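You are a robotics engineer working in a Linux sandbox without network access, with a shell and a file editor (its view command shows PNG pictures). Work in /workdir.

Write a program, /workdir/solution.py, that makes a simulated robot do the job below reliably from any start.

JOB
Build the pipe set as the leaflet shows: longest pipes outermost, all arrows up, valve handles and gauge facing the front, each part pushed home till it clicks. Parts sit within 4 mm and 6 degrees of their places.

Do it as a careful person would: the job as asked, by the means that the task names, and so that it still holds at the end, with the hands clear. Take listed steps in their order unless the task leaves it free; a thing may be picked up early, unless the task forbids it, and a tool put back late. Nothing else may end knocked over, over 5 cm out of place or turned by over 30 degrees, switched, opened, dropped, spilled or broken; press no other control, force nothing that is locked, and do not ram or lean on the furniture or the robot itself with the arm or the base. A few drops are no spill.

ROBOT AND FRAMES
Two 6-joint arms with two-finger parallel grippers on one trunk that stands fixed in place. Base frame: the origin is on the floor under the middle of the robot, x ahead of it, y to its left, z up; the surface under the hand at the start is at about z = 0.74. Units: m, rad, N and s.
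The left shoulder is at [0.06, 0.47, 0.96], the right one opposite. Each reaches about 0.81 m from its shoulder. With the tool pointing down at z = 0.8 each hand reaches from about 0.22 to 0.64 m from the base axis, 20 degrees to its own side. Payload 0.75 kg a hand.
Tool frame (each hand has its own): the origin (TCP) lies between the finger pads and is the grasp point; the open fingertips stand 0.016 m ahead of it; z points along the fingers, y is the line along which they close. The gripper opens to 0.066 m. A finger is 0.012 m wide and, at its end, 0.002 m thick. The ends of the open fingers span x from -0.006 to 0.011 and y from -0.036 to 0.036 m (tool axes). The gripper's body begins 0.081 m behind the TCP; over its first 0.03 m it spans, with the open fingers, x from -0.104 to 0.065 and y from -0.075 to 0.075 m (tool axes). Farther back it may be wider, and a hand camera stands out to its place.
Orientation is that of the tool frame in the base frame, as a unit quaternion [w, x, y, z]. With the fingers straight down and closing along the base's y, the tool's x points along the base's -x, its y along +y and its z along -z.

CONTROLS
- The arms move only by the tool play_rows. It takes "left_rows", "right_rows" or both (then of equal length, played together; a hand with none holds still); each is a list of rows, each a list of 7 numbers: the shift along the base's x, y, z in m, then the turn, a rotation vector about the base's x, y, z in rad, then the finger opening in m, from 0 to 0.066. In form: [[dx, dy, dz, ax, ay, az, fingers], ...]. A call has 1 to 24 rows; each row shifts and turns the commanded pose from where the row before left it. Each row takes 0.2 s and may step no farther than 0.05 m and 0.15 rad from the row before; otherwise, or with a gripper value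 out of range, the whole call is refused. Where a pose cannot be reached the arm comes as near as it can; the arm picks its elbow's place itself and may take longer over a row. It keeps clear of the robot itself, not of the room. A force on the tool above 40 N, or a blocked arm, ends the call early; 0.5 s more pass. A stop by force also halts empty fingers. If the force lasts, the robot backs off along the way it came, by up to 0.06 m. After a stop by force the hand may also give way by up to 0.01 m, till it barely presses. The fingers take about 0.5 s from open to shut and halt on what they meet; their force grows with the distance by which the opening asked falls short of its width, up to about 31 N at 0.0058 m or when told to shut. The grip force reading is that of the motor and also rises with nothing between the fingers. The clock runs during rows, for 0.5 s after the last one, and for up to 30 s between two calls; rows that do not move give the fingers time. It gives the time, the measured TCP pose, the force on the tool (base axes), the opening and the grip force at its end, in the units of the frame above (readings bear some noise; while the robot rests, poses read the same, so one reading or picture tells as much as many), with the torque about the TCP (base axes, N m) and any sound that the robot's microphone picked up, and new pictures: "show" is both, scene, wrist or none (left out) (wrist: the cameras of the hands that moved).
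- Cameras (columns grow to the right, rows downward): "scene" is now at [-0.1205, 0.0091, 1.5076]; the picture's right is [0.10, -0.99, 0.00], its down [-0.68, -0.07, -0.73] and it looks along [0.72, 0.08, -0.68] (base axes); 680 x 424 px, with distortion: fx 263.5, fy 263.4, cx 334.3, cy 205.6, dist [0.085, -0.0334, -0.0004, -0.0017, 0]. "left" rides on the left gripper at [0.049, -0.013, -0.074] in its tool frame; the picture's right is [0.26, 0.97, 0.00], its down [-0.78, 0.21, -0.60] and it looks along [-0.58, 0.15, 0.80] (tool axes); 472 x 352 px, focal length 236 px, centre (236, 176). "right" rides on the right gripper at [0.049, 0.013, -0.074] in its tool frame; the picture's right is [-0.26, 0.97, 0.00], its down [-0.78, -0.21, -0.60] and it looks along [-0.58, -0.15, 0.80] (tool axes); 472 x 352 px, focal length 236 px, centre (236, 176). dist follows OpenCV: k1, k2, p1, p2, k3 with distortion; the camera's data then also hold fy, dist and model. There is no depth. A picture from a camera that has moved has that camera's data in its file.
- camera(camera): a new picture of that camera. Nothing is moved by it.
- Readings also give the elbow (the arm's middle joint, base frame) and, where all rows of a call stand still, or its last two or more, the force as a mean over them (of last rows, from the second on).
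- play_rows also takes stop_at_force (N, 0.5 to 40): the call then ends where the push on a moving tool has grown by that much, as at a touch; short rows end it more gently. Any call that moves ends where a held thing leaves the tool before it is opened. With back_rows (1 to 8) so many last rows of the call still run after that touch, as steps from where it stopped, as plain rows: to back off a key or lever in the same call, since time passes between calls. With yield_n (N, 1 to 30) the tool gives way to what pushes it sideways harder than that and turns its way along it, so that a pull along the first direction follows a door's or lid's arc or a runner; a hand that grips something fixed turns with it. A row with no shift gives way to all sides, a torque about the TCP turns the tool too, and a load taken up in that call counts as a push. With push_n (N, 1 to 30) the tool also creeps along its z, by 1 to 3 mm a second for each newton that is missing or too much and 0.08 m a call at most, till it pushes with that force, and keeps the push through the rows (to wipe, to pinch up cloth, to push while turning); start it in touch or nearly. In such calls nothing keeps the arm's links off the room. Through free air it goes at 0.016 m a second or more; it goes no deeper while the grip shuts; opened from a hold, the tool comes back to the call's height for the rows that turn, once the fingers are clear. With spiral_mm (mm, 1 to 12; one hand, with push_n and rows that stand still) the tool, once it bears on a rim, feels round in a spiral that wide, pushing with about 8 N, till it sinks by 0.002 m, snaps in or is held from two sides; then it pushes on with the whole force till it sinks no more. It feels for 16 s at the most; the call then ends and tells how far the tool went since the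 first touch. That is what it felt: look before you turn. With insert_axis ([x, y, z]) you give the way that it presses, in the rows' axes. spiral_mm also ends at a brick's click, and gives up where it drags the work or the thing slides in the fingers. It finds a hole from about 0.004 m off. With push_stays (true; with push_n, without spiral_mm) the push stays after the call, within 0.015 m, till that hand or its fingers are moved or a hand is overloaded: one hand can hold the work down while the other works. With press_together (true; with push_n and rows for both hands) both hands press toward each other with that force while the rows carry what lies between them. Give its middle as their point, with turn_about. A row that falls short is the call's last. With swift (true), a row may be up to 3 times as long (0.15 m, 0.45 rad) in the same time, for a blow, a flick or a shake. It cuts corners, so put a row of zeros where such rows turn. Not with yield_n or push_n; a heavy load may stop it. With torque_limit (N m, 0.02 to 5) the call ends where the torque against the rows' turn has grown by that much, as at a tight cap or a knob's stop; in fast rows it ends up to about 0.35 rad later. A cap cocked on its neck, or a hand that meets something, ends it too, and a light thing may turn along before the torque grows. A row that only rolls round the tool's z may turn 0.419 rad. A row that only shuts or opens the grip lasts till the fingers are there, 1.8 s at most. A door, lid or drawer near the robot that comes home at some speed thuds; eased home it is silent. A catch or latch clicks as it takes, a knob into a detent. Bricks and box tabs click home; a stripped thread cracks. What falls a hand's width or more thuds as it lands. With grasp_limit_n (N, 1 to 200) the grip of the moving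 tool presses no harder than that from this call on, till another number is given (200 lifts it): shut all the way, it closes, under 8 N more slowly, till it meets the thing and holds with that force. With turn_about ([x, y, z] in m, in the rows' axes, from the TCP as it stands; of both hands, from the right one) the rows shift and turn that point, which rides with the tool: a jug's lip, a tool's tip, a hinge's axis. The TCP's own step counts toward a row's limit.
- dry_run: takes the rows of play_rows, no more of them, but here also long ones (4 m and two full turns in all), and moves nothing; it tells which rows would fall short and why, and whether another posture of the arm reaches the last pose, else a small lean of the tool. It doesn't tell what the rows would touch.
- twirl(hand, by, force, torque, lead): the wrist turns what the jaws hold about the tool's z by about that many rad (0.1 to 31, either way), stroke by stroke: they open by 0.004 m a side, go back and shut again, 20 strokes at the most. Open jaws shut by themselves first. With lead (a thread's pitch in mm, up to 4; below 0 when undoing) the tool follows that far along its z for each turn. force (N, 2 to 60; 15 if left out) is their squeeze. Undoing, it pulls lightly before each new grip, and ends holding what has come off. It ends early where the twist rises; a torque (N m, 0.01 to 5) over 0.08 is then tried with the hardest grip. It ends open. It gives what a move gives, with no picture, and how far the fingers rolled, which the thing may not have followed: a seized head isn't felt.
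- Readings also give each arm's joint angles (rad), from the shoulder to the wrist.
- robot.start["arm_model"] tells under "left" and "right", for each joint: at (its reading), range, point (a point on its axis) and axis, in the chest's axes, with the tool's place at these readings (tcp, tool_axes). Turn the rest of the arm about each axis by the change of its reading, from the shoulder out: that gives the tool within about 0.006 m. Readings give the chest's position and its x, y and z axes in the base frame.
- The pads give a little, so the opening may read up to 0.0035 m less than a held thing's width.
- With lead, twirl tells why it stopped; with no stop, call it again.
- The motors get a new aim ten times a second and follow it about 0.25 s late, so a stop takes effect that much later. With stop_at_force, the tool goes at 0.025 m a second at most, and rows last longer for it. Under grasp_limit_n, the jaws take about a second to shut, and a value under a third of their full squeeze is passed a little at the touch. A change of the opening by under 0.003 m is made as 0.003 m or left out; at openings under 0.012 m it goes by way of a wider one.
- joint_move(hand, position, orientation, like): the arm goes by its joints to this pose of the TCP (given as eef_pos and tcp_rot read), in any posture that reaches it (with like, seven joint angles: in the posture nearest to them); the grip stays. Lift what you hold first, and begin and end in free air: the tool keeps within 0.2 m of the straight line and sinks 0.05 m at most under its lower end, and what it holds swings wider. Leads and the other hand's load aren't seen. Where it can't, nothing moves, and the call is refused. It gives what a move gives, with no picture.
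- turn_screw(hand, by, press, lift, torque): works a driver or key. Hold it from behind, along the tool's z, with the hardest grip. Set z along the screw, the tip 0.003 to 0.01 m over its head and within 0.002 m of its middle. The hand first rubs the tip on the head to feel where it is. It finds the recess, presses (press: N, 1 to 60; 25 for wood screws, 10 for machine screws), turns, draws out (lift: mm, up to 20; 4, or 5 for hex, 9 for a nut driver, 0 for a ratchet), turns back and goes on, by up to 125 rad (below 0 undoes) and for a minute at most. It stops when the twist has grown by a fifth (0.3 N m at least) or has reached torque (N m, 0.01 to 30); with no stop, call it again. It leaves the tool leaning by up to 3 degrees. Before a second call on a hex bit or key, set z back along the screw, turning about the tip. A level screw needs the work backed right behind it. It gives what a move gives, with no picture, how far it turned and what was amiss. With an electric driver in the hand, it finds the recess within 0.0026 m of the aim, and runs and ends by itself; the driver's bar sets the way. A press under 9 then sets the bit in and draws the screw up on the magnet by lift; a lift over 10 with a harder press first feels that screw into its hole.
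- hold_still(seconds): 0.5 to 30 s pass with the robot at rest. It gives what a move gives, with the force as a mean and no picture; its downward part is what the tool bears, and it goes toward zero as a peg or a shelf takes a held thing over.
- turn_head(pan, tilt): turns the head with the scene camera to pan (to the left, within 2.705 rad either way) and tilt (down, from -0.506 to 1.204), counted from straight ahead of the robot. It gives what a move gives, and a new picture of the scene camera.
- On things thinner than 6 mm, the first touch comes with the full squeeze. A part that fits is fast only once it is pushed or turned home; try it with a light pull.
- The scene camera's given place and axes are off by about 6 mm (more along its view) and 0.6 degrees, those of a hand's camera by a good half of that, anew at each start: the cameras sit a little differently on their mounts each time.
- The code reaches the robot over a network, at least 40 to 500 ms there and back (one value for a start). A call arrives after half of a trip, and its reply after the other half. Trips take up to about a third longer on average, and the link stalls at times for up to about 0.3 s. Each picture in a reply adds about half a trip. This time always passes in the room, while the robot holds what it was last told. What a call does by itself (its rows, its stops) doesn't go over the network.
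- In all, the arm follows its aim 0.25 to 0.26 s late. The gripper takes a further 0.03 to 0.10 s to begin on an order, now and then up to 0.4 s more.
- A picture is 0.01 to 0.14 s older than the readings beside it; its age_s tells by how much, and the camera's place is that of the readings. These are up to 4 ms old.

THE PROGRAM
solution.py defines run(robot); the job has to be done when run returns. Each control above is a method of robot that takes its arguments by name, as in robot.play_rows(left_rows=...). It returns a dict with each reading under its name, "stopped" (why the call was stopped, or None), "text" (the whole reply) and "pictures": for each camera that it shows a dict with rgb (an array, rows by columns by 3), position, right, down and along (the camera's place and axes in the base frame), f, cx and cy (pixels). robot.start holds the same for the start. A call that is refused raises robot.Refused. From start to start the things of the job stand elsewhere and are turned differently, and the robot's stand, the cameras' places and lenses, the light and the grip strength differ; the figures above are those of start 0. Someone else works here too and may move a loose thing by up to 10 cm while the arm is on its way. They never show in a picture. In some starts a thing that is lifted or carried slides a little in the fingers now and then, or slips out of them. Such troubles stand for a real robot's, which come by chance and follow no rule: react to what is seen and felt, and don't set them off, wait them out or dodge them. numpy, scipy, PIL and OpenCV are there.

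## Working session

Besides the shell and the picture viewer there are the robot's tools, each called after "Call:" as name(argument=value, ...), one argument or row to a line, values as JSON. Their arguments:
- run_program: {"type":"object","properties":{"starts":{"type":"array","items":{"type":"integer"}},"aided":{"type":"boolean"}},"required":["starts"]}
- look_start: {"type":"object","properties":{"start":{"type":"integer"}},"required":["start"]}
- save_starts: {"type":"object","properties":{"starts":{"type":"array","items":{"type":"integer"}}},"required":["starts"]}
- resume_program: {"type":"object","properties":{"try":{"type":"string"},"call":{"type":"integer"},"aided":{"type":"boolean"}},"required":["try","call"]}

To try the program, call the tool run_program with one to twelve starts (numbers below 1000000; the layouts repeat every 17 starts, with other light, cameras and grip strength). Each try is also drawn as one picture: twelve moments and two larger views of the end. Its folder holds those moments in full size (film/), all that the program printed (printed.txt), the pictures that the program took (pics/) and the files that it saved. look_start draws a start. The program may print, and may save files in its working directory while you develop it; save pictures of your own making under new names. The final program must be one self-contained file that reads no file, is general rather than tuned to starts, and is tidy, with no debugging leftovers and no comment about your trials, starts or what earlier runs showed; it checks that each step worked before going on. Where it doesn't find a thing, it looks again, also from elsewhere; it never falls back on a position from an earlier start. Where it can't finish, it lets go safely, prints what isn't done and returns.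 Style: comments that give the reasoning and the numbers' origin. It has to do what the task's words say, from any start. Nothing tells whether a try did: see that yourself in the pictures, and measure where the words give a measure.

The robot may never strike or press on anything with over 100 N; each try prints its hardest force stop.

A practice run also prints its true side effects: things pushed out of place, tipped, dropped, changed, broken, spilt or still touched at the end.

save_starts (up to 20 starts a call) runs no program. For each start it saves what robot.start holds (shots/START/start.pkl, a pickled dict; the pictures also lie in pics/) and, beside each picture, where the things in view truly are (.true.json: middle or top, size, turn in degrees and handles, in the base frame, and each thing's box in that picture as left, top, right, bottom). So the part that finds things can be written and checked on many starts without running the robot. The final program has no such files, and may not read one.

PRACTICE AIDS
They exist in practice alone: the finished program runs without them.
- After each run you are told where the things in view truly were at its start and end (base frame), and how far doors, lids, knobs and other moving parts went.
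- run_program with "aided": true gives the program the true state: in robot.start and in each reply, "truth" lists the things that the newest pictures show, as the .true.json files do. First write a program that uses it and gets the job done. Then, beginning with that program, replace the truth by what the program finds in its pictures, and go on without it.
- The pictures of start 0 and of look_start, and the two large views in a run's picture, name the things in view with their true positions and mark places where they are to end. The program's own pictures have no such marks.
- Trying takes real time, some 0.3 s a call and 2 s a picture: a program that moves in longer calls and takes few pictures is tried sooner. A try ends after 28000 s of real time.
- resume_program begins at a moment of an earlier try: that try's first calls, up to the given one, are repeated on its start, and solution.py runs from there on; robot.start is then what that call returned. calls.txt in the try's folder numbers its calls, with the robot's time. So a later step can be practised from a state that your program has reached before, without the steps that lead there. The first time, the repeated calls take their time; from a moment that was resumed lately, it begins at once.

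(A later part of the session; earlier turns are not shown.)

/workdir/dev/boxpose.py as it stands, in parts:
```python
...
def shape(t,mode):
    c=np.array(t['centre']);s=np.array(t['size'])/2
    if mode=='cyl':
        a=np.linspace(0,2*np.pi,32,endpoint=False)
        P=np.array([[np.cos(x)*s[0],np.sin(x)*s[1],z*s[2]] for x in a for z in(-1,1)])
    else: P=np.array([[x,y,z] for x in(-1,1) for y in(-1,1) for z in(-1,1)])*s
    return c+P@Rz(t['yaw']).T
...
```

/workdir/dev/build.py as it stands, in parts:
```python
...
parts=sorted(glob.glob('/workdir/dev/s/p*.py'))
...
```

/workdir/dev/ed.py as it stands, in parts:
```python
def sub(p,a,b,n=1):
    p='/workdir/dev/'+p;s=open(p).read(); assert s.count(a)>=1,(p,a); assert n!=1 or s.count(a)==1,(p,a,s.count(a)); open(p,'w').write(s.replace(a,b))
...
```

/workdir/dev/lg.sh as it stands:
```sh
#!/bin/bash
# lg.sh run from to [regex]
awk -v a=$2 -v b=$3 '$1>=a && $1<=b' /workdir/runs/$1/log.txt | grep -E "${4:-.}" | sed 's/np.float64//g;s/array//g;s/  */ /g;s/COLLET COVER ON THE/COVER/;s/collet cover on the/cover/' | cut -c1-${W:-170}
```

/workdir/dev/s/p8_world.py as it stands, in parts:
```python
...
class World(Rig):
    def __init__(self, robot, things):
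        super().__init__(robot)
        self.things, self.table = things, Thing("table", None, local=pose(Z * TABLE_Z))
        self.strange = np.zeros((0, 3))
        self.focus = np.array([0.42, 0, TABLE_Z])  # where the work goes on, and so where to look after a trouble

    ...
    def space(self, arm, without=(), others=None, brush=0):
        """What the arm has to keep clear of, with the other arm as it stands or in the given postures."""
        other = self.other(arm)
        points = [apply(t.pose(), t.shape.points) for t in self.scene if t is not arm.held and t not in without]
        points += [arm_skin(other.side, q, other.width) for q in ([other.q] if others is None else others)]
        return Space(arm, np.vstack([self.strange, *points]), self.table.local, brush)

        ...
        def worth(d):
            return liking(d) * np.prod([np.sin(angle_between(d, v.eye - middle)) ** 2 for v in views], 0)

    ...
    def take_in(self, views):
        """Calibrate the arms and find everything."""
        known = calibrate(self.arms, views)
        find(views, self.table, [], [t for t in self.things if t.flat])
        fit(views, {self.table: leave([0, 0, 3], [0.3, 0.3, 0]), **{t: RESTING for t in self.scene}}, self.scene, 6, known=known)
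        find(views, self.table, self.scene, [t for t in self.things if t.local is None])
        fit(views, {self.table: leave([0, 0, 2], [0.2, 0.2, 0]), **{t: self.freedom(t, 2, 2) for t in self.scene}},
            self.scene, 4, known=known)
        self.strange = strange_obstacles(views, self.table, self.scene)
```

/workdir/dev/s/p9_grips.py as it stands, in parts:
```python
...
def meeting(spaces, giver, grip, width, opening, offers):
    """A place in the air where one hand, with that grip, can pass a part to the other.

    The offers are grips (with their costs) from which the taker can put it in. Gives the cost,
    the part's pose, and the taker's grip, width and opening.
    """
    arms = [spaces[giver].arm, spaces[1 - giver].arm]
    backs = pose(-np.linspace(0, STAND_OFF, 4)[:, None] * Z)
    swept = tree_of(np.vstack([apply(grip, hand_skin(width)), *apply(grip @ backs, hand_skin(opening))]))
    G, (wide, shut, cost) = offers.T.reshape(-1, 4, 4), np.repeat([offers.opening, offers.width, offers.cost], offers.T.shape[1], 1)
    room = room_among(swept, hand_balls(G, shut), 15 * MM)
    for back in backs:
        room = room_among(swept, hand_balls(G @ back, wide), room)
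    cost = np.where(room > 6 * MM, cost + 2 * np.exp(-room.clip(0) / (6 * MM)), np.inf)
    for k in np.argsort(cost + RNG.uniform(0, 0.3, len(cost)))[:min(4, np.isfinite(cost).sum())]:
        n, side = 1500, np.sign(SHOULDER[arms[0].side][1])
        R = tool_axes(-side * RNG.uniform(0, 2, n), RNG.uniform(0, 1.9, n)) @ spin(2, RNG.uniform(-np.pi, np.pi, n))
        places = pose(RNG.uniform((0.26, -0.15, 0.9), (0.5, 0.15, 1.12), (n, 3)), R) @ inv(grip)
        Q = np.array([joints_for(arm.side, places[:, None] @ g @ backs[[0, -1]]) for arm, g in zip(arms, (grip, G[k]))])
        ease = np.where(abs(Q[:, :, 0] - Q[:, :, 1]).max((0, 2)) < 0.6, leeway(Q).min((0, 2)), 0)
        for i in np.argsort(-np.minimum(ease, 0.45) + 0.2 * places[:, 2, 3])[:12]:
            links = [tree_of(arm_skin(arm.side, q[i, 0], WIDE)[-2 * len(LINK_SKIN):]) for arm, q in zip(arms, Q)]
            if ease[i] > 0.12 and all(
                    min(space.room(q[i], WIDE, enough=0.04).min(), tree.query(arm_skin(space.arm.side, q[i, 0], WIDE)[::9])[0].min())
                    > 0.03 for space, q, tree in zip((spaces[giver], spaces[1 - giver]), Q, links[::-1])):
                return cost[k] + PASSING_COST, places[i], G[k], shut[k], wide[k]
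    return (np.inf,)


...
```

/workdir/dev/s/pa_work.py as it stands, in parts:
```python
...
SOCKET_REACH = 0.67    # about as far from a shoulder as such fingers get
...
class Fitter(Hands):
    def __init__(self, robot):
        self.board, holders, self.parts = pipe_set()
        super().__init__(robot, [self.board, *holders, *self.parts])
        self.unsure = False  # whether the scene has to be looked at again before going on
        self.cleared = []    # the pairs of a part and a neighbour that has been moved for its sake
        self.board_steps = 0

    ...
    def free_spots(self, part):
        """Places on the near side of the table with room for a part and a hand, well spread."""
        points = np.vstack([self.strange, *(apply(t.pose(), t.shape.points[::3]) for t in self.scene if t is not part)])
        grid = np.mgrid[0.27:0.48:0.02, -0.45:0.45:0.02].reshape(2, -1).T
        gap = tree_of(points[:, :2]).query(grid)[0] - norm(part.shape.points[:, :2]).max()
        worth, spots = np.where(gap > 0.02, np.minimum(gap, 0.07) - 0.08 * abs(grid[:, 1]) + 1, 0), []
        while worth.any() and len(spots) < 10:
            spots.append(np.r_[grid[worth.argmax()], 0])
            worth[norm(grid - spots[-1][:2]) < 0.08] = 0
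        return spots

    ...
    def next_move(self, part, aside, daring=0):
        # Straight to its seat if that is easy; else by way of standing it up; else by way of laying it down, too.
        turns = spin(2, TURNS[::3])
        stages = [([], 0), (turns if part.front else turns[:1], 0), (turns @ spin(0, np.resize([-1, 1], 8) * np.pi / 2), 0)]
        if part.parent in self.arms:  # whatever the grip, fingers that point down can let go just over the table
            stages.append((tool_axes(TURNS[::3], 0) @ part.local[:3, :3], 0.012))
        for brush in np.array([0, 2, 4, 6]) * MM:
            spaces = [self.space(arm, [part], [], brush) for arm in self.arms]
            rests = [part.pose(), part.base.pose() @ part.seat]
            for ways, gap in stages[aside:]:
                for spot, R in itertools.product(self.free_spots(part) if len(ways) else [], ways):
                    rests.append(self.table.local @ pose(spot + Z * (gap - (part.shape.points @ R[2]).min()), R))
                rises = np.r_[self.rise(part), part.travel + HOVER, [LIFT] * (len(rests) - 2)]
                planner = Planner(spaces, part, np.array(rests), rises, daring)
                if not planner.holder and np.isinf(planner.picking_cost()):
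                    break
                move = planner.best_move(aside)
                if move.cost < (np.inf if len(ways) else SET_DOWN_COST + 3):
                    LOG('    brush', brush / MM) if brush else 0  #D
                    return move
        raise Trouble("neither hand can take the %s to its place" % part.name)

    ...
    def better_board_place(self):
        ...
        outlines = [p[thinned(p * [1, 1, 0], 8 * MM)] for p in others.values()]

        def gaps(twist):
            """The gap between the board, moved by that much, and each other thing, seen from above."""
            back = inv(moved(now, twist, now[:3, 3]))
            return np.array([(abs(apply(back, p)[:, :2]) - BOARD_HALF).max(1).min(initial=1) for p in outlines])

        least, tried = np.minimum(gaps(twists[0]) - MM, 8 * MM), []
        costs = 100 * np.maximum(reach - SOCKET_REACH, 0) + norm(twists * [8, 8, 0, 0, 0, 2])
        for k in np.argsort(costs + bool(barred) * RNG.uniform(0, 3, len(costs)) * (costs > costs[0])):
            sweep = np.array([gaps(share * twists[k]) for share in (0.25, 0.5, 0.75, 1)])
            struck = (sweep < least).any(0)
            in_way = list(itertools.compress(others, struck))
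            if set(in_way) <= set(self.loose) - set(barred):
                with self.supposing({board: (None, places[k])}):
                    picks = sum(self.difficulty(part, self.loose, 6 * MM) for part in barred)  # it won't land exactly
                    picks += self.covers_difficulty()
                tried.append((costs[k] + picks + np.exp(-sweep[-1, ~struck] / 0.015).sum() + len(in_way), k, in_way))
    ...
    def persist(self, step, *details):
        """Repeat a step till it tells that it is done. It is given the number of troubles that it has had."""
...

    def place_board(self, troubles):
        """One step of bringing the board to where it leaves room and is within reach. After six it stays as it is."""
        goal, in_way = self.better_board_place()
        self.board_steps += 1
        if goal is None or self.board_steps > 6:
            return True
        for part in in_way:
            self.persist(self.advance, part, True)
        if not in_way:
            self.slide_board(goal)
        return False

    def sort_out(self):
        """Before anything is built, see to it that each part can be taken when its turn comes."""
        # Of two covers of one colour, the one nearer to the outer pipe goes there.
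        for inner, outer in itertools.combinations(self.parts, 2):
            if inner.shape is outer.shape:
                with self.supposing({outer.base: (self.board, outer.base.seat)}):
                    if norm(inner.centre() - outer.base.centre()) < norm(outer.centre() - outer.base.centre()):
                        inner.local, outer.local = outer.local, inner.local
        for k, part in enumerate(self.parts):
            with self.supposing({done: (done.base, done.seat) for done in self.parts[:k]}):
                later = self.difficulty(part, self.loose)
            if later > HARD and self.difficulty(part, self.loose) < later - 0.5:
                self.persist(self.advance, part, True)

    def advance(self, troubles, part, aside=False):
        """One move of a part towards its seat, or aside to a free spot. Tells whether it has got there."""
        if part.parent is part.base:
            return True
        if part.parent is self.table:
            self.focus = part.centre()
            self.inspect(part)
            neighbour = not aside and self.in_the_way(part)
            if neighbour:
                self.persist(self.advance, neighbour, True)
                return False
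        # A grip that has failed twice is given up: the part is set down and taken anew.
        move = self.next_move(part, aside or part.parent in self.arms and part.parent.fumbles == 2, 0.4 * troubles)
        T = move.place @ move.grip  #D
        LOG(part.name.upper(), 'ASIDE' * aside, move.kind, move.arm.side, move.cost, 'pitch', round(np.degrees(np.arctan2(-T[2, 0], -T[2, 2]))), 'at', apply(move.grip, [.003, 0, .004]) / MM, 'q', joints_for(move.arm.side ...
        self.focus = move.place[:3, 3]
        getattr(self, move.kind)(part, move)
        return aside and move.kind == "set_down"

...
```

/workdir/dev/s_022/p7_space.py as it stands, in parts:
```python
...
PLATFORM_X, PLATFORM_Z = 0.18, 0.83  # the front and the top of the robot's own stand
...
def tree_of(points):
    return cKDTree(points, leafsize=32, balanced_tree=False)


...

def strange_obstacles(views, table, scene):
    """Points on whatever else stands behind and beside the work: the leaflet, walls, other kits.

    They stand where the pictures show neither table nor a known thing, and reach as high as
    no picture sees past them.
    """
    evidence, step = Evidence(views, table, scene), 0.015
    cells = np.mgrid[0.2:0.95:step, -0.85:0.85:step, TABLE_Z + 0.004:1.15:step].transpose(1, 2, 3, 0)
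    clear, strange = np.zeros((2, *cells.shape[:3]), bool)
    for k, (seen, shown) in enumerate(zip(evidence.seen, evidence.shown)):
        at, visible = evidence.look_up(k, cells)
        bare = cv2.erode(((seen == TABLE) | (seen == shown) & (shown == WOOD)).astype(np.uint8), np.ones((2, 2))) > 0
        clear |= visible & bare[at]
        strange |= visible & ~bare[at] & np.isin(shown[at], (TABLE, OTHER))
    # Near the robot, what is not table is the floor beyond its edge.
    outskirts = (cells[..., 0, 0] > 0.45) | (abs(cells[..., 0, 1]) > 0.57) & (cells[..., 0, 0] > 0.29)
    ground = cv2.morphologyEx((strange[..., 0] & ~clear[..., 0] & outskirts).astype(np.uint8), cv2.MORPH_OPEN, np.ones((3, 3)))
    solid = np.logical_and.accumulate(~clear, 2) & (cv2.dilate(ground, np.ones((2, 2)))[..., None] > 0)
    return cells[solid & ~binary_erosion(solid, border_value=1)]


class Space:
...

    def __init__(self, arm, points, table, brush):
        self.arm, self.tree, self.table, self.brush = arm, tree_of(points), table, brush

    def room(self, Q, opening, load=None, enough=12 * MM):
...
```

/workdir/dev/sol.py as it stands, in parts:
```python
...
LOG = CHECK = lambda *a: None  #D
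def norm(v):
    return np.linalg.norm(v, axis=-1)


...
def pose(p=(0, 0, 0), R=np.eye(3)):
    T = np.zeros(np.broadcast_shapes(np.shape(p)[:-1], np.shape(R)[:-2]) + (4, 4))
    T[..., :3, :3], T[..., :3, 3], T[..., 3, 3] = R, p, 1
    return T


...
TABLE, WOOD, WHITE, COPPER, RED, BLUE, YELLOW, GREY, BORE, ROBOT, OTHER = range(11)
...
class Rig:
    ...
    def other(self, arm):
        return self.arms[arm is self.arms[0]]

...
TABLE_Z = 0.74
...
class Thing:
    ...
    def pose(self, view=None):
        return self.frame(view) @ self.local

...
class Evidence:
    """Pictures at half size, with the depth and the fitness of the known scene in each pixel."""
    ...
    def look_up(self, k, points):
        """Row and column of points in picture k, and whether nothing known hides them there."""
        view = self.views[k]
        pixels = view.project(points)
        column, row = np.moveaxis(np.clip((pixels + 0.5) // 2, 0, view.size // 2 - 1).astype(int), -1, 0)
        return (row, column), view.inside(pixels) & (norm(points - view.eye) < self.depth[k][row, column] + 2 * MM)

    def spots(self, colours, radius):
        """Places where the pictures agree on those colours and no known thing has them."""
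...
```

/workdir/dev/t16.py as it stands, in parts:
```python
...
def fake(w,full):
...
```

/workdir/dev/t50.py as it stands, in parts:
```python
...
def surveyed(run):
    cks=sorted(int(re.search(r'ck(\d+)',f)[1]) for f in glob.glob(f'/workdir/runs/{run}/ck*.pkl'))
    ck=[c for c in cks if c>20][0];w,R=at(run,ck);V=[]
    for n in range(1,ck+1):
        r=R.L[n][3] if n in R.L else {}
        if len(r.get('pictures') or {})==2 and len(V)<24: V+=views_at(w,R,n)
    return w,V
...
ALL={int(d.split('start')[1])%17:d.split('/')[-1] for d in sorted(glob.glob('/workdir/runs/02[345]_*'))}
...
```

```bash
cd /workdir/dev; cat > /tmp/e1.py <<'EOF'
from ed import sub
sub('s/p7_space.py', '''def strange_obstacles(views, table, scene):
''', '''def front_edge(evidence):
    """The x at which the table begins; nearer than that, the pictures show the floor."""
    grid, votes = np.mgrid[PLATFORM_X:0.4:0.01, -0.45:0.45:0.015].T, 0
    for k, seen in enumerate(evidence.seen):
        at, visible = evidence.look_up(k, np.insert(grid, 2, TABLE_Z, -1))
        votes += (visible * np.where(seen[at] == TABLE, 1, -1)).sum(0)
    return grid[0, np.argmin(np.cumsum(votes) - votes), 0]


def strange_obstacles(evidence):
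''')
sub('s/p7_space.py', '''    evidence, step = Evidence(views, table, scene), 0.015
''', '''    step = 0.015
''')
sub('s/p7_space.py', '''    def __init__(self, arm, points, table, brush):
        self.arm, self.tree, self.table, self.brush = arm, tree_of(points), table, brush
''', '''    def __init__(self, arm, points, table, edge, brush):
        self.arm, self.tree, self.table, self.edge, self.brush = arm, tree_of(points), table, edge, brush
''')
sub('s/p8_world.py', '''        self.strange = np.zeros((0, 3))
''', '''        self.strange, self.edge = np.zeros((0, 3)), PLATFORM_X
''')
sub('s/p8_world.py', '''self.table.local, brush)''', '''self.table.local, self.edge, brush)''')
sub('s/p8_world.py', '''        self.strange = strange_obstacles(views, self.table, self.scene)
''', '''        evidence = Evidence(views, self.table, self.scene)
        self.strange, self.edge = strange_obstacles(evidence), front_edge(evidence)
        LOG('  edge', self.edge)  #D
''')
sub('s/p9_grips.py', '''    """A place in the air where one hand, with that grip, can pass a part to the other.
''', '''    """A place over the table where one hand, with that grip, can pass a part to the other.
''')
sub('s/p9_grips.py', '''RNG.uniform((0.26, -0.15, 0.9), (0.5, 0.15, 1.12), (n, 3))''', '''RNG.uniform((spaces[0].edge + 0.08, -0.15, 0.9), (0.5, 0.15, 1.12), (n, 3))''')
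sub('s/pa_work.py', '''        gap = tree_of(points[:, :2]).query(grid)[0] - norm(part.shape.points[:, :2]).max()
''', '''        # The table's edge gets a wider berth than things do, as a part may roll.
        gap = np.minimum(tree_of(points[:, :2]).query(grid)[0], grid[:, 0] - self.edge - 0.025)
        gap -= norm(part.shape.points[:, :2]).max()
''')
sub('s/pa_work.py', '''                    rests.append(self.table.local @ pose(spot + Z * (gap - (part.shape.points @ R[2]).min()), R))
''', '''                    height = gap - (part.shape.points @ R[2]).min()
                    rests.append(self.table.local @ pose(np.r_[spot - R[:2] @ part.middle, height], R))
''')
sub('s/pa_work.py', '''            spots.append(np.r_[grid[worth.argmax()], 0])
            worth[norm(grid - spots[-1][:2]) < 0.08] = 0
''', '''            spots.append(grid[worth.argmax()])
            worth[norm(grid - spots[-1]) < 0.08] = 0
''')
sub('s/pa_work.py', '''        costs = 100 * np.maximum(reach - SOCKET_REACH, 0) + norm(twists * [8, 8, 0, 0, 0, 2])
''', '''        overhang = self.edge + 0.06 - sockets[..., 0].min(1)  # the board reaches about that far beyond its sockets
        costs = 100 * np.maximum([reach - SOCKET_REACH, overhang], 0).sum(0) + norm(twists * [8, 8, 0, 0, 0, 2])
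''')
EOF
PYTHONPATH=. python3 /tmp/e1.py && python3 build.py; cat > t53.py <<'EOF'
from t50 import *
from t16 import fake
import time
sol.LOG=lambda *a:print(*[round(x,2) if isinstance(x,float) else x for x in a]);np.set_printoptions(precision=1);G=None
for L in map(int,sys.argv[1:]):
    w,V=surveyed(ALL[L]);w.edge=front_edge(Evidence(V,w.table,w.scene));print('layout',L,'edge',round(w.edge,3),'spots',[len(w.free_spots(w.parts[i])) for i in(2,4,8,11,15)],flush=True)
    if G:
        for p,g in zip(w.parts,G): p.__dict__['grips']=g
    else: G=[p.grips for p in w.parts]
    fake(w,False);w.persist(w.place_board);w.sort_out()
    for p in w.parts: w.advance(0,p)
EOF
export OMP_NUM_THREADS=1 OPENBLAS_NUM_THREADS=1; (python3 t53.py 16 9 13 0 1 2 3 4 > /tmp/a.txt 2>&1 &  python3 t53.py 5 6 7 8 10 11 12 14 15 > /tmp/b.txt 2>&1; wait); cut -c1-230 /tmp/a.txt /tmp/b.txt
```

```text
2522 lines
layout 16 edge 0.28 spots [10, 10, 8, 8, 2]
  aped copper pipe 4s  | 10.4 l pick th15 lw0.56 rm4 h15 | 8.4 l set_down th15 lw0.45 rm4 | 3.2 r pick th45 lw0.27 rm3 h13 | 1.0 r seat th45 lw0.25 rm10
layout 9 edge 0.24 spots [10, 10, 8, 7, 3]
  board [] 0.76 [2.3 2.4 2.5 2.5] [-110.8   -0.5    0.    -0.    -0.    -6. ] 0.66 []
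  ong plastic pipe 3s  | 10.6 l pick th30 lw0.28 rm4 h14 | 8.4 l set_down th30 lw0.52 rm4 | 3.2 r pick th45 lw0.25 rm3 h13 | 0.9 r seat th45 lw0.28 rm10
layout 13 edge 0.24 spots [10, 10, 10, 10, 7]
  board [] 0.83 [3.  3.  3.1 3.1] [-146.3 -114.4   -0.    -0.    -0.    -9.6] 0.63 []
  aped copper pipe 4s  | 10.1 l pick th15 lw0.39 rm4 h15 | 7.4 l set_down th15 lw0.36 rm4 | 2.7 r pick th45 lw0.42 rm3 h13 | 0.7 r seat th45 lw0.47 rm9
  aped copper pipe 3s  | 10.3 l pick th30 lw0.26 rm4 h14 | 7.2 l set_down th30 lw0.37 rm4 | 2.7 r pick th45 lw0.41 rm3 h13 | 0.6 r seat th45 lw0.62 rm10
layout 0 edge 0.25 spots [10, 10, 8, 8, 4]
layout 1 edge 0.18 spots [10, 10, 10, 9, 3]
  ASIDE gauge            1s  | 0.6 r pick th29 lw0.42 rm12 h84 | 0.3 r set_down th30 lw0.67 rm12
layout 2 edge 0.23 spots [10, 8, 7, 7, 0]
  ASIDE long copper pipe 0s  | 3.6 l pick th30 lw0.24 rm4 h14 | 1.2 l set_down th30 lw0.55 rm4
  ASIDE blanking plug    1s  | 3.1 l pick th33 lw0.38 rm4 h35 | 1.5 l set_down th30 lw0.62 rm3
layout 3 edge 0.23 spots [10, 9, 5, 4, 2]
  ASIDE test link        1s  | 3.1 r pick th15 lw0.34 rm5 h38 | 0.5 r set_down th15 lw0.47 rm11
  ong plastic pipe 3s  | 10.9 l pick th45 lw0.14 rm3 h13 | 7.4 l set_down th45 lw0.50 rm3 | 3.0 r pick th45 lw0.25 rm3 h13 | 0.7 r seat th45 lw0.46 rm10
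layout 4 edge 0.24 spots [10, 10, 8, 6, 1]
    brush 2.0
layout 5 edge 0.24 spots [10, 10, 8, 7, 5]
layout 6 edge 0.19 spots [10, 10, 10, 10, 2]
layout 7 edge 0.24 spots [10, 10, 10, 8, 3]
layout 8 edge 0.24 spots [10, 10, 8, 7, 3]
  board ['collet cover on the long copper pipe'] 0.63 [4.9 5.  5.  5.1] [-26.9 -11.2   0.   -0.    0.    3.1] 0.61 ['red service valve']
  ASIDE ed service valve 1s  | 2.9 r pick th-15 lw0.50 rm4 h64 | 0.6 r set_down th75 lw0.28 rm12
  board ['collet cover on the long copper pipe'] 0.63 [4.1 4.4 4.5 7. ] [-33.5 -23.7   0.    0.   -0.    2.3] 0.59 []
layout 10 edge 0.24 spots [10, 8, 7, 7, 2]
    brush 2.0
layout 11 edge 0.24 spots [10, 9, 6, 5, 1]
layout 12 edge 0.24 spots [10, 10, 7, 5, 2]
layout 14 edge 0.19 spots [10, 10, 8, 8, 2]
  ASIDE gauge            1s  | 0.3 r pick th45 lw0.53 rm12 h84 | 0.1 r set_down th45 lw0.68 rm12
layout 15 edge 0.24 spots [10, 10, 8, 8, 1]
```

```bash
cd /workdir/dev; W=150 ./lg.sh 025_start88 120 260 'seat|pick|take_over|set_down|miss|down|push|TROUBLE|heard|check|wiggled|press|found' 
```

```text
 123 299s check [ 0.3 0.4 -0.2 0.2 -0. 0. ]
 131 324s LONG PLASTIC PIPE pick left 2.97 pitch 59 at [-0. -0. 84.] q [ 0.3 0.8 1.4 -0.7 1.7 2.5]
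 140 351s LONG PLASTIC PIPE seat left 2.34 pitch 63 at [ 0.4 0.8 83.9] q [-1.1 1. 0.8 1.2 0.5 -1.4]
 144 369s miss [ 2.4 0.4 40.2 -0.1 0.3 -0.2]
 146 372s miss [ 0.6 -1. 29.7 1.4 -0.1 -0. ]
 148 375s miss [ 0.7 -0.9 27. -1.3 0.4 -0.2]
 150 378s miss [-0.1 0.2 33.5 -1. 0.2 0. ]
 151 380s down 18 [ 1.8 2.8 27.8 0.8 -0.2 -0.2] [-1.5 3.5 6.5]
 152 386s wiggled [ 0.6 -1.8 25.2 0.1 -0.3 -0.3] [ 8.4 -17.7 -5.1]
 153 387s down 18 [ 0.9 -1.4 18.7 -0.3 -0.2 0.1] [-8.1 14.9 2.8]
 154 389s down 5 [ 2.7 1. 12.8 0.3 -0.6 -0.1] [-1.5 1.6 6.2]
 155 390s down 0 [ 3.3 2.3 8.7 0.4 -0.9 0. ] [-5.5 10. 6.5]
 156 392s push 13 [ 2. -1.8 6.5 -0.9 -0.2 0. ] [ 1.4 1.5 17.8]
 157 393s push 17 [ 2.2 -1.7 5.8 -0.8 -0. 0. ] [-1.3 6.7 23.3]
 158 394s push 19 [ 2.4 -1.7 4.7 -0.8 0.1 0.1] [-2.3 8.9 26. ]
 159 395s push 21 [ 2.8 -1.3 4.2 -1.2 0.3 0.2] [ 8.9 -12.7 18.1]
 160 396s push 23 [ 2.6 -1.5 4. -1. 0.2 0.1] [ 8.8 -12.2 20.3]
 161 397s push 25 [ 2.5 -1.3 3.3 -1. 0.4 0. ] [ 9.2 -10.8 21.5]
 162 399s push 27 [ 2.6 -1.1 3.1 -1.2 0.4 0.1] [ 10.8 -15.8 24.2]
 163 400s push 29 [ 2.4 -1.1 2.9 -1.1 0.4 0.1] [ 10.5 -13.2 25.7]
 164 401s push 31 [ 2. -1. 2.5 -0.5 0.3 -0.2] [ 13.4 -18.6 27.6]
 164 401s TROUBLE the long plastic pipe did not click
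 174 428s found []
 174 428s LONG PLASTIC PIPE seat left 2.52 pitch 64 at [ 0.9 1. 84. ] q [-1.1 1. 0.9 1.3 0.5 -1.5]
 179 446s miss [-0.3 -4. 41.3 0.6 0.6 0.4]
 181 449s miss [-3.4 0.5 28.3 0.5 -0.1 0.1]
 183 452s miss [-1. 0.9 30.6 0.3 0.1 0. ]
 185 455s miss [-1.3 0.1 31.7 -0.1 0.2 0.1]
 187 458s miss [-0.1 0.4 31. 0.2 0. -0.1]
 188 460s down 18 [ 1.7 1.8 26.1 0.6 -0.4 -0.1] [-4.8 12.2 6.4]
 189 465s wiggled [-2.2 0.1 23.1 -0.2 -0.3 -0.3] [ 10.6 -19. -6.3]
 190 466s down 18 [-1.8 0.5 17.9 -0.2 0.1 -0.2] [-5.6 12.7 4.3]
 191 468s down 5 [-0.9 1.7 6.8 -0. -0.1 0.3] [-3.2 6.9 3.5]
 192 469s down 0 [-0.9 1.8 0.2 -0. -0.1 0. ] [-2.5 6.5 4.4]
 193 470s heard snap
 193 470s push 13 [ 2. 1.1 -1.2 -0.2 0.1 0.2] [ 0.5 -0.3 17.2]
 197 475s check [-0.3 0.1 1.5 0.4 0.4 -0. ]
 210 512s TEST LINK ASIDE pick right 3.19 pitch 0 at [-17. 7. 38.] q [1. 0.5 1.9 0. 0.7 0.8]
 218 529s TEST LINK ASIDE set_down right 0.59 pitch -1 at [-17.7 7.7 37.4] q [ 1.1 0.7 1.6 -0. 0.9 0.3]
 222 538s set down [ 0.8 -0.8 0.6 -0.4 -0. -0.3] [-0.9 -3.3 6.6]
 232 562s COVER RED TAPED COPPER PIPE pick left 3.65 pitch 30 at [-2.3 2.7 14.1] q [-1.2 1.1 0.9 0.1 0.7 -0.1]
 240 581s COVER RED TAPED COPPER PIPE seat left 0.78 pitch 30 at [ 0.4 -2.7 14.2] q [-0.9 0.8 1.1 0.5 1. -1.3]
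 243 593s miss [-1.1 -2.6 85.9 1.4 1. -0.4]
 245 596s miss [-1.5 -0. 73.4 -0.1 -0. 0.1]
 247 599s miss [-0.7 0.7 75.2 0.2 -0.3 0.1]
 248 601s down 62 [ 0.4 0.7 64.3 -0. -0.3 0.1] [ 1.3 -0.7 4.2]
 249 603s down 50 [ 1.4 1.5 62.7 0.7 -0.3 -0.3] [-1.9 -0.7 14.7]
 250 608s wiggled [ 0.1 0.6 58.3 -0.2 -0.4 -0.3] [ 11.4 -16.6 -2.4]
 251 610s down 50 [ 0.7 1. 50. -0.1 -0.3 -0.2] [-0.8 1. 3.3]
 252 613s down 0 [ 0.7 1.1 3.3 0.2 -0.1 -0.2] [-1.9 2.2 4.8]
 253 614s heard snap
 253 614s push 13 [ 1.2 -0.9 -2.5 -0.2 0.1 -0.2] [ 1. 0.6 16.6]
 257 619s check [-0.2 -0.4 -1.7 0.5 1.2 -0. ]
```

```bash
cd /workdir/dev; W=150 ./lg.sh 025_start88 400 620 'seat|pick|take_over|set_down|miss|down|push|TROUBLE|heard|check|wiggled|press|found|watch' 
```

```text
 406 964s RED SERVICE VALVE pick right 6.85 pitch 0 at [ 6.1 3.5 62. ] q [0.6 0.6 1.8 0.5 0.6 0.3]
 417 985s RED SERVICE VALVE take_over left 4.72 pitch -8 at [ 0. 0. 20.] q [-1. 0.4 1.6 -0.8 0.8 -0.3]
 431 1010s RED SERVICE VALVE seat left 2.08 pitch 90 at [ 0.1 -0.3 21.7] q [-1. 0.9 1.5 2. 1.2 -2.5]
 435 1023s watch 0.84
 437 1028s miss [-3. -3.4 35.4 -1.1 1.7 0.5]
 439 1032s miss [-1.8 -0.3 29.4 -1.1 0.8 0.6]
 441 1035s miss [-4.3 0. 27.7 -0.7 1.2 1. ]
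 443 1038s miss [-2.6 -1.1 27.8 -0.6 0.7 0.6]
 445 1041s miss [-1.1 -0.8 31.8 -0.8 0.1 0.2]
 446 1043s down 18 [-0.1 -0.4 17.4 -0.1 0.6 0.3] [-5. 7.9 5.7]
 447 1044s down 5 [-0.4 -0.5 3.9 -0.3 0.7 0.2] [-5.2 6.8 4.7]
 448 1046s down 0 [-0.5 -0.4 1.7 0. 0.4 0.3] [-3.4 4.8 4.6]
 449 1047s push 13 [ 0.3 0.1 0.7 0.1 -0.1 0.6] [-4.3 6.1 18.8]
 450 1048s push 17 [ 0.4 0.4 0.6 -0.1 0.5 0.5] [ 3.9 -6.2 14.2]
 451 1049s push 19 [ 0.1 0.7 -1.2 0.1 0.3 0.5] [ 3.3 -0.8 25.6]
 452 1050s push 21 [ 0.2 0.6 -1.6 0.1 0.4 0.5] [ 6.7 -8.4 17.4]
 453 1052s push 23 [ 0.3 0.7 -1.9 -0.2 0.6 0.4] [ 8.2 -11.6 18.2]
 454 1053s push 25 [ 0.2 0.9 -2.5 -0.2 0.8 0.4] [ 8.6 -9.2 20.4]
 455 1054s push 27 [ 0.3 0.9 -3.6 -0.2 1. 0.3] [ 9.4 -10.9 21.6]
 456 1055s push 29 [ 0.2 1.3 -5.9 -0.3 1.6 0.4] [ 8.1 -7.4 24.3]
 460 1060s check [-0.2 -0.5 2.3 -0.5 0.4 2.8]
 460 1060s TROUBLE the red service valve did not click
 469 1085s found []
 475 1102s RED SERVICE VALVE pick left 1.13 pitch 45 at [ 0. 0. 20.] q [-1. 0.8 1.1 0.9 1.1 -1.6]
 486 1124s RED SERVICE VALVE seat left 0.48 pitch 45 at [ 0.2 0.1 21.5] q [-1. 0.8 1.2 0.9 1.1 -1.6]
 487 1126s watch 0.74
 489 1131s miss [ 2.5 0.3 46.5 0.7 0. -0.1]
 491 1136s miss [ 3.8 2. 37.2 0.8 -0.3 -0.3]
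 493 1139s miss [ 1.9 0.9 35.7 0.4 -0.6 -0.1]
 495 1142s miss [ 1.4 1.3 31.3 -0. -0.1 0.2]
 497 1144s miss [ 1.8 1.8 36.6 0.4 -0.6 0.1]
 498 1147s down 18 [ 2.5 3.2 27.7 1.4 -0.6 -0.1] [ 1.3 -1.1 6.3]
 499 1152s wiggled [-0.5 1.8 28.3 0.5 -0.3 -0. ] [ 9.1 -13.8 -2.8]
 500 1154s down 18 [ 1.4 1.8 27.1 1. -0.5 -0.2] [-2.3 2.5 6.2]
 501 1159s wiggled [-0. 1.3 27.7 0.5 -0.5 -0.3] [ 9.8 -13.8 -2.7]
 502 1160s down 18 [ 1.6 2.2 26.8 1. -0.8 0.1] [-7.8 11.4 3.9]
 502 1160s TROUBLE the red service valve caught on the rim
 511 1182s found []
 511 1182s RED SERVICE VALVE seat left 0.48 pitch 45 at [ 0.2 0.1 21.6] q [-1. 0.8 1.1 0.9 1.1 -1.6]
 514 1195s watch 0.77
 516 1200s miss [ 0.4 0.5 45.4 0.3 -0. 0.1]
 518 1204s miss [-0.1 2.2 34.4 0.1 -0.1 0.2]
 520 1207s miss [ 0.7 1.5 33.2 0.2 -0.1 0.1]
 522 1210s miss [ 0.2 0.4 28.7 0.2 -0. -0.1]
 523 1212s down 18 [ 0.7 0.3 24.7 0.7 -0.4 0.1] [0.9 1.1 4.8]
 524 1217s wiggled [ 1.3 1.5 24.2 0.2 -0.3 0.1] [ 9.7 -13.7 -2. ]
 525 1218s down 18 [ 1.7 1.9 24.3 0.8 -0.1 -0.2] [ 2.4 -4.9 5.7]
 526 1224s wiggled [ 0.2 1.8 25.3 0.1 -0.4 -0. ] [ 10.1 -14.6 -2.2]
 527 1225s down 18 [ 1.5 1.4 24.3 0.4 -0.7 0.1] [ 0.9 -2. 3.1]
 527 1225s TROUBLE the red service valve caught on the rim
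 535 1245s found []
 535 1245s RED SERVICE VALVE set_down left 1.01 pitch 45 at [ 0.2 0.2 21.6] q [-0.6 0.8 1.7 -1.1 0.9 2.2]
 540 1260s set down [-0.2 0.1 -0. -0. -0. -0.6] [-6.5 4.4 6.2]
 549 1278s RED SERVICE VALVE pick left 1.29 pitch 15 at [ 0. 0. 62.] q [-0.8 0.7 1.4 -0.3 1.2 2.1]
 556 1292s RED SERVICE VALVE seat left 0.55 pitch 15 at [-0.5 -0.8 62.1] q [-0.8 0.8 0.9 0.1 1.2 -0.2]
 558 1300s watch 0.9
 560 1305s miss [-1. -1.3 42.6 0.1 0.5 0.5]
 562 1309s miss [-1. 1.2 30.7 -0. 0.1 0.2]
 564 1312s miss [-0. 2.5 37.1 0.3 -0.2 0.1]
 566 1315s miss [ 0.5 0.9 31.3 0.1 -0.2 -0.1]
 567 1317s down 18 [ 1.1 2.3 26.1 0.6 -0.1 -0.1] [ 12.4 -10.6 4.4]
 568 1322s wiggled [ 0.1 1.7 22.6 -0.1 0.1 -0.4] [ 16.3 -16.9 0.8]
 569 1324s down 18 [ 0.3 1. 19.3 0.2 0.1 -0.3] [ 16.1 -14.7 1.7]
 570 1325s down 5 [ 0.3 1. 7.6 0.3 0. -0.2] [ 14.6 -13.4 0.6]
 571 1326s down 0 [ 0.3 0.6 2.6 0.2 0. -0.1] [-3.1 3.6 0.2]
 572 1328s push 13 [ 0. 0.6 0.3 -0.2 -0.1 -0.1] [ 7.1 -7.4 18.1]
 573 1329s push 17 [-0.1 0.6 0.2 -0. 0.1 -0. ] [-6.9 7.1 17.5]
 574 1330s heard snap
 574 1330s push 19 [ 0.6 0.4 -0.7 -0. -0.2 -0. ] [ 6.2 -5. 24. ]
 578 1335s check [-0.1 0.1 0.2 0.4 -0.3 0.7]
 585 1355s BLUE SERVICE VALVE pick right 7.04 pitch -27 at [ 4.8 1.3 66.9] q [ 0.4 0.2 2.7 -2.2 0.4 0.4]
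 593 1374s BLUE SERVICE VALVE seat right 2.39 pitch 46 at [ 4.4 0.6 68.6] q [ 0.6 0.8 0.9 0.8 1.2 -1.5]
 595 1384s watch 0.84
 597 1390s miss [-1.1 -3.9 40.8 0.4 0.2 -0.1]
 599 1395s miss [-2. -3. 32.4 -1.3 0. 0.4]
 601 1398s miss [ 0.3 -2. 26.8 -0.6 -0.3 0.3]
 603 1401s miss [ 1. -1.4 27.1 -0.2 -0.3 -0.2]
 605 1404s miss [-0.7 1. 34.1 0.7 -0. -0.1]
 606 1406s down 18 [-1.1 0.3 23.6 -0.2 0.6 -0.2] [3.5 1. 5.8]
 607 1412s wiggled [-1.1 0.4 20.9 -0.3 -0.2 0. ] [12.8 6.3 0.8]
 608 1413s down 18 [-0.8 -0.4 18.1 -0.1 -0. -0.1] [17.4 12.9 -2. ]
 609 1414s down 5 [-0.6 -0.3 8. -0.1 -0. 0.1] [1.4 1.1 2.7]
 610 1416s down 0 [-0.5 -0.2 2.5 -0.1 0. 0. ] [-0.1 0.3 3.1]
 611 1417s push 13 [ 0.4 0.4 -1. -0.1 -0.1 -0. ] [ 4. 3.4 17.5]
 612 1418s push 17 [-0.4 -0.7 -0.8 -0.5 -0.5 0. ] [ 4.5 4.4 14.7]
 613 1419s push 19 [ 0.4 -0.1 -1.1 -0.5 -0.3 0.4] [-6.8 -4.7 21.6]
 614 1420s heard snap
 614 1420s push 21 [-0.6 -0.3 -1.9 -0.8 -0.6 0.4] [ 6.1 5.2 19. ]
 618 1425s check [ 0. -0.1 -1.3 0.3 0.2 0.5]
```

```bash
cd /workdir/dev; cat > /tmp/e1.py <<'EOF'
from ed import sub
sub('s/pa_work.py', '''    def place_board(self, troubles):
''', '''    def put_aside(self, part):
        """Move a part to a free spot. That is only meant to help, so the work goes on if it has to stay."""
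        try:
            self.persist(self.advance, part, True)
        except Trouble:
            if part.parent is not self.table:
                raise

    def place_board(self, troubles):
''')
sub('s/pa_work.py', '''        for part in in_way:
            self.persist(self.advance, part, True)
''', '''        for part in in_way:
            self.put_aside(part)
''')
sub('s/pa_work.py', '''< later - 0.5:
                self.persist(self.advance, part, True)
''', '''< later - 0.5:
                self.put_aside(part)
''')
sub('s/pa_work.py', '''                self.persist(self.advance, neighbour, True)
''', '''                self.put_aside(neighbour)
''')
EOF
PYTHONPATH=. python3 /tmp/e1.py && python3 build.py try && python3 -m py_compile ../solution.py
```

```text
2530 lines
```

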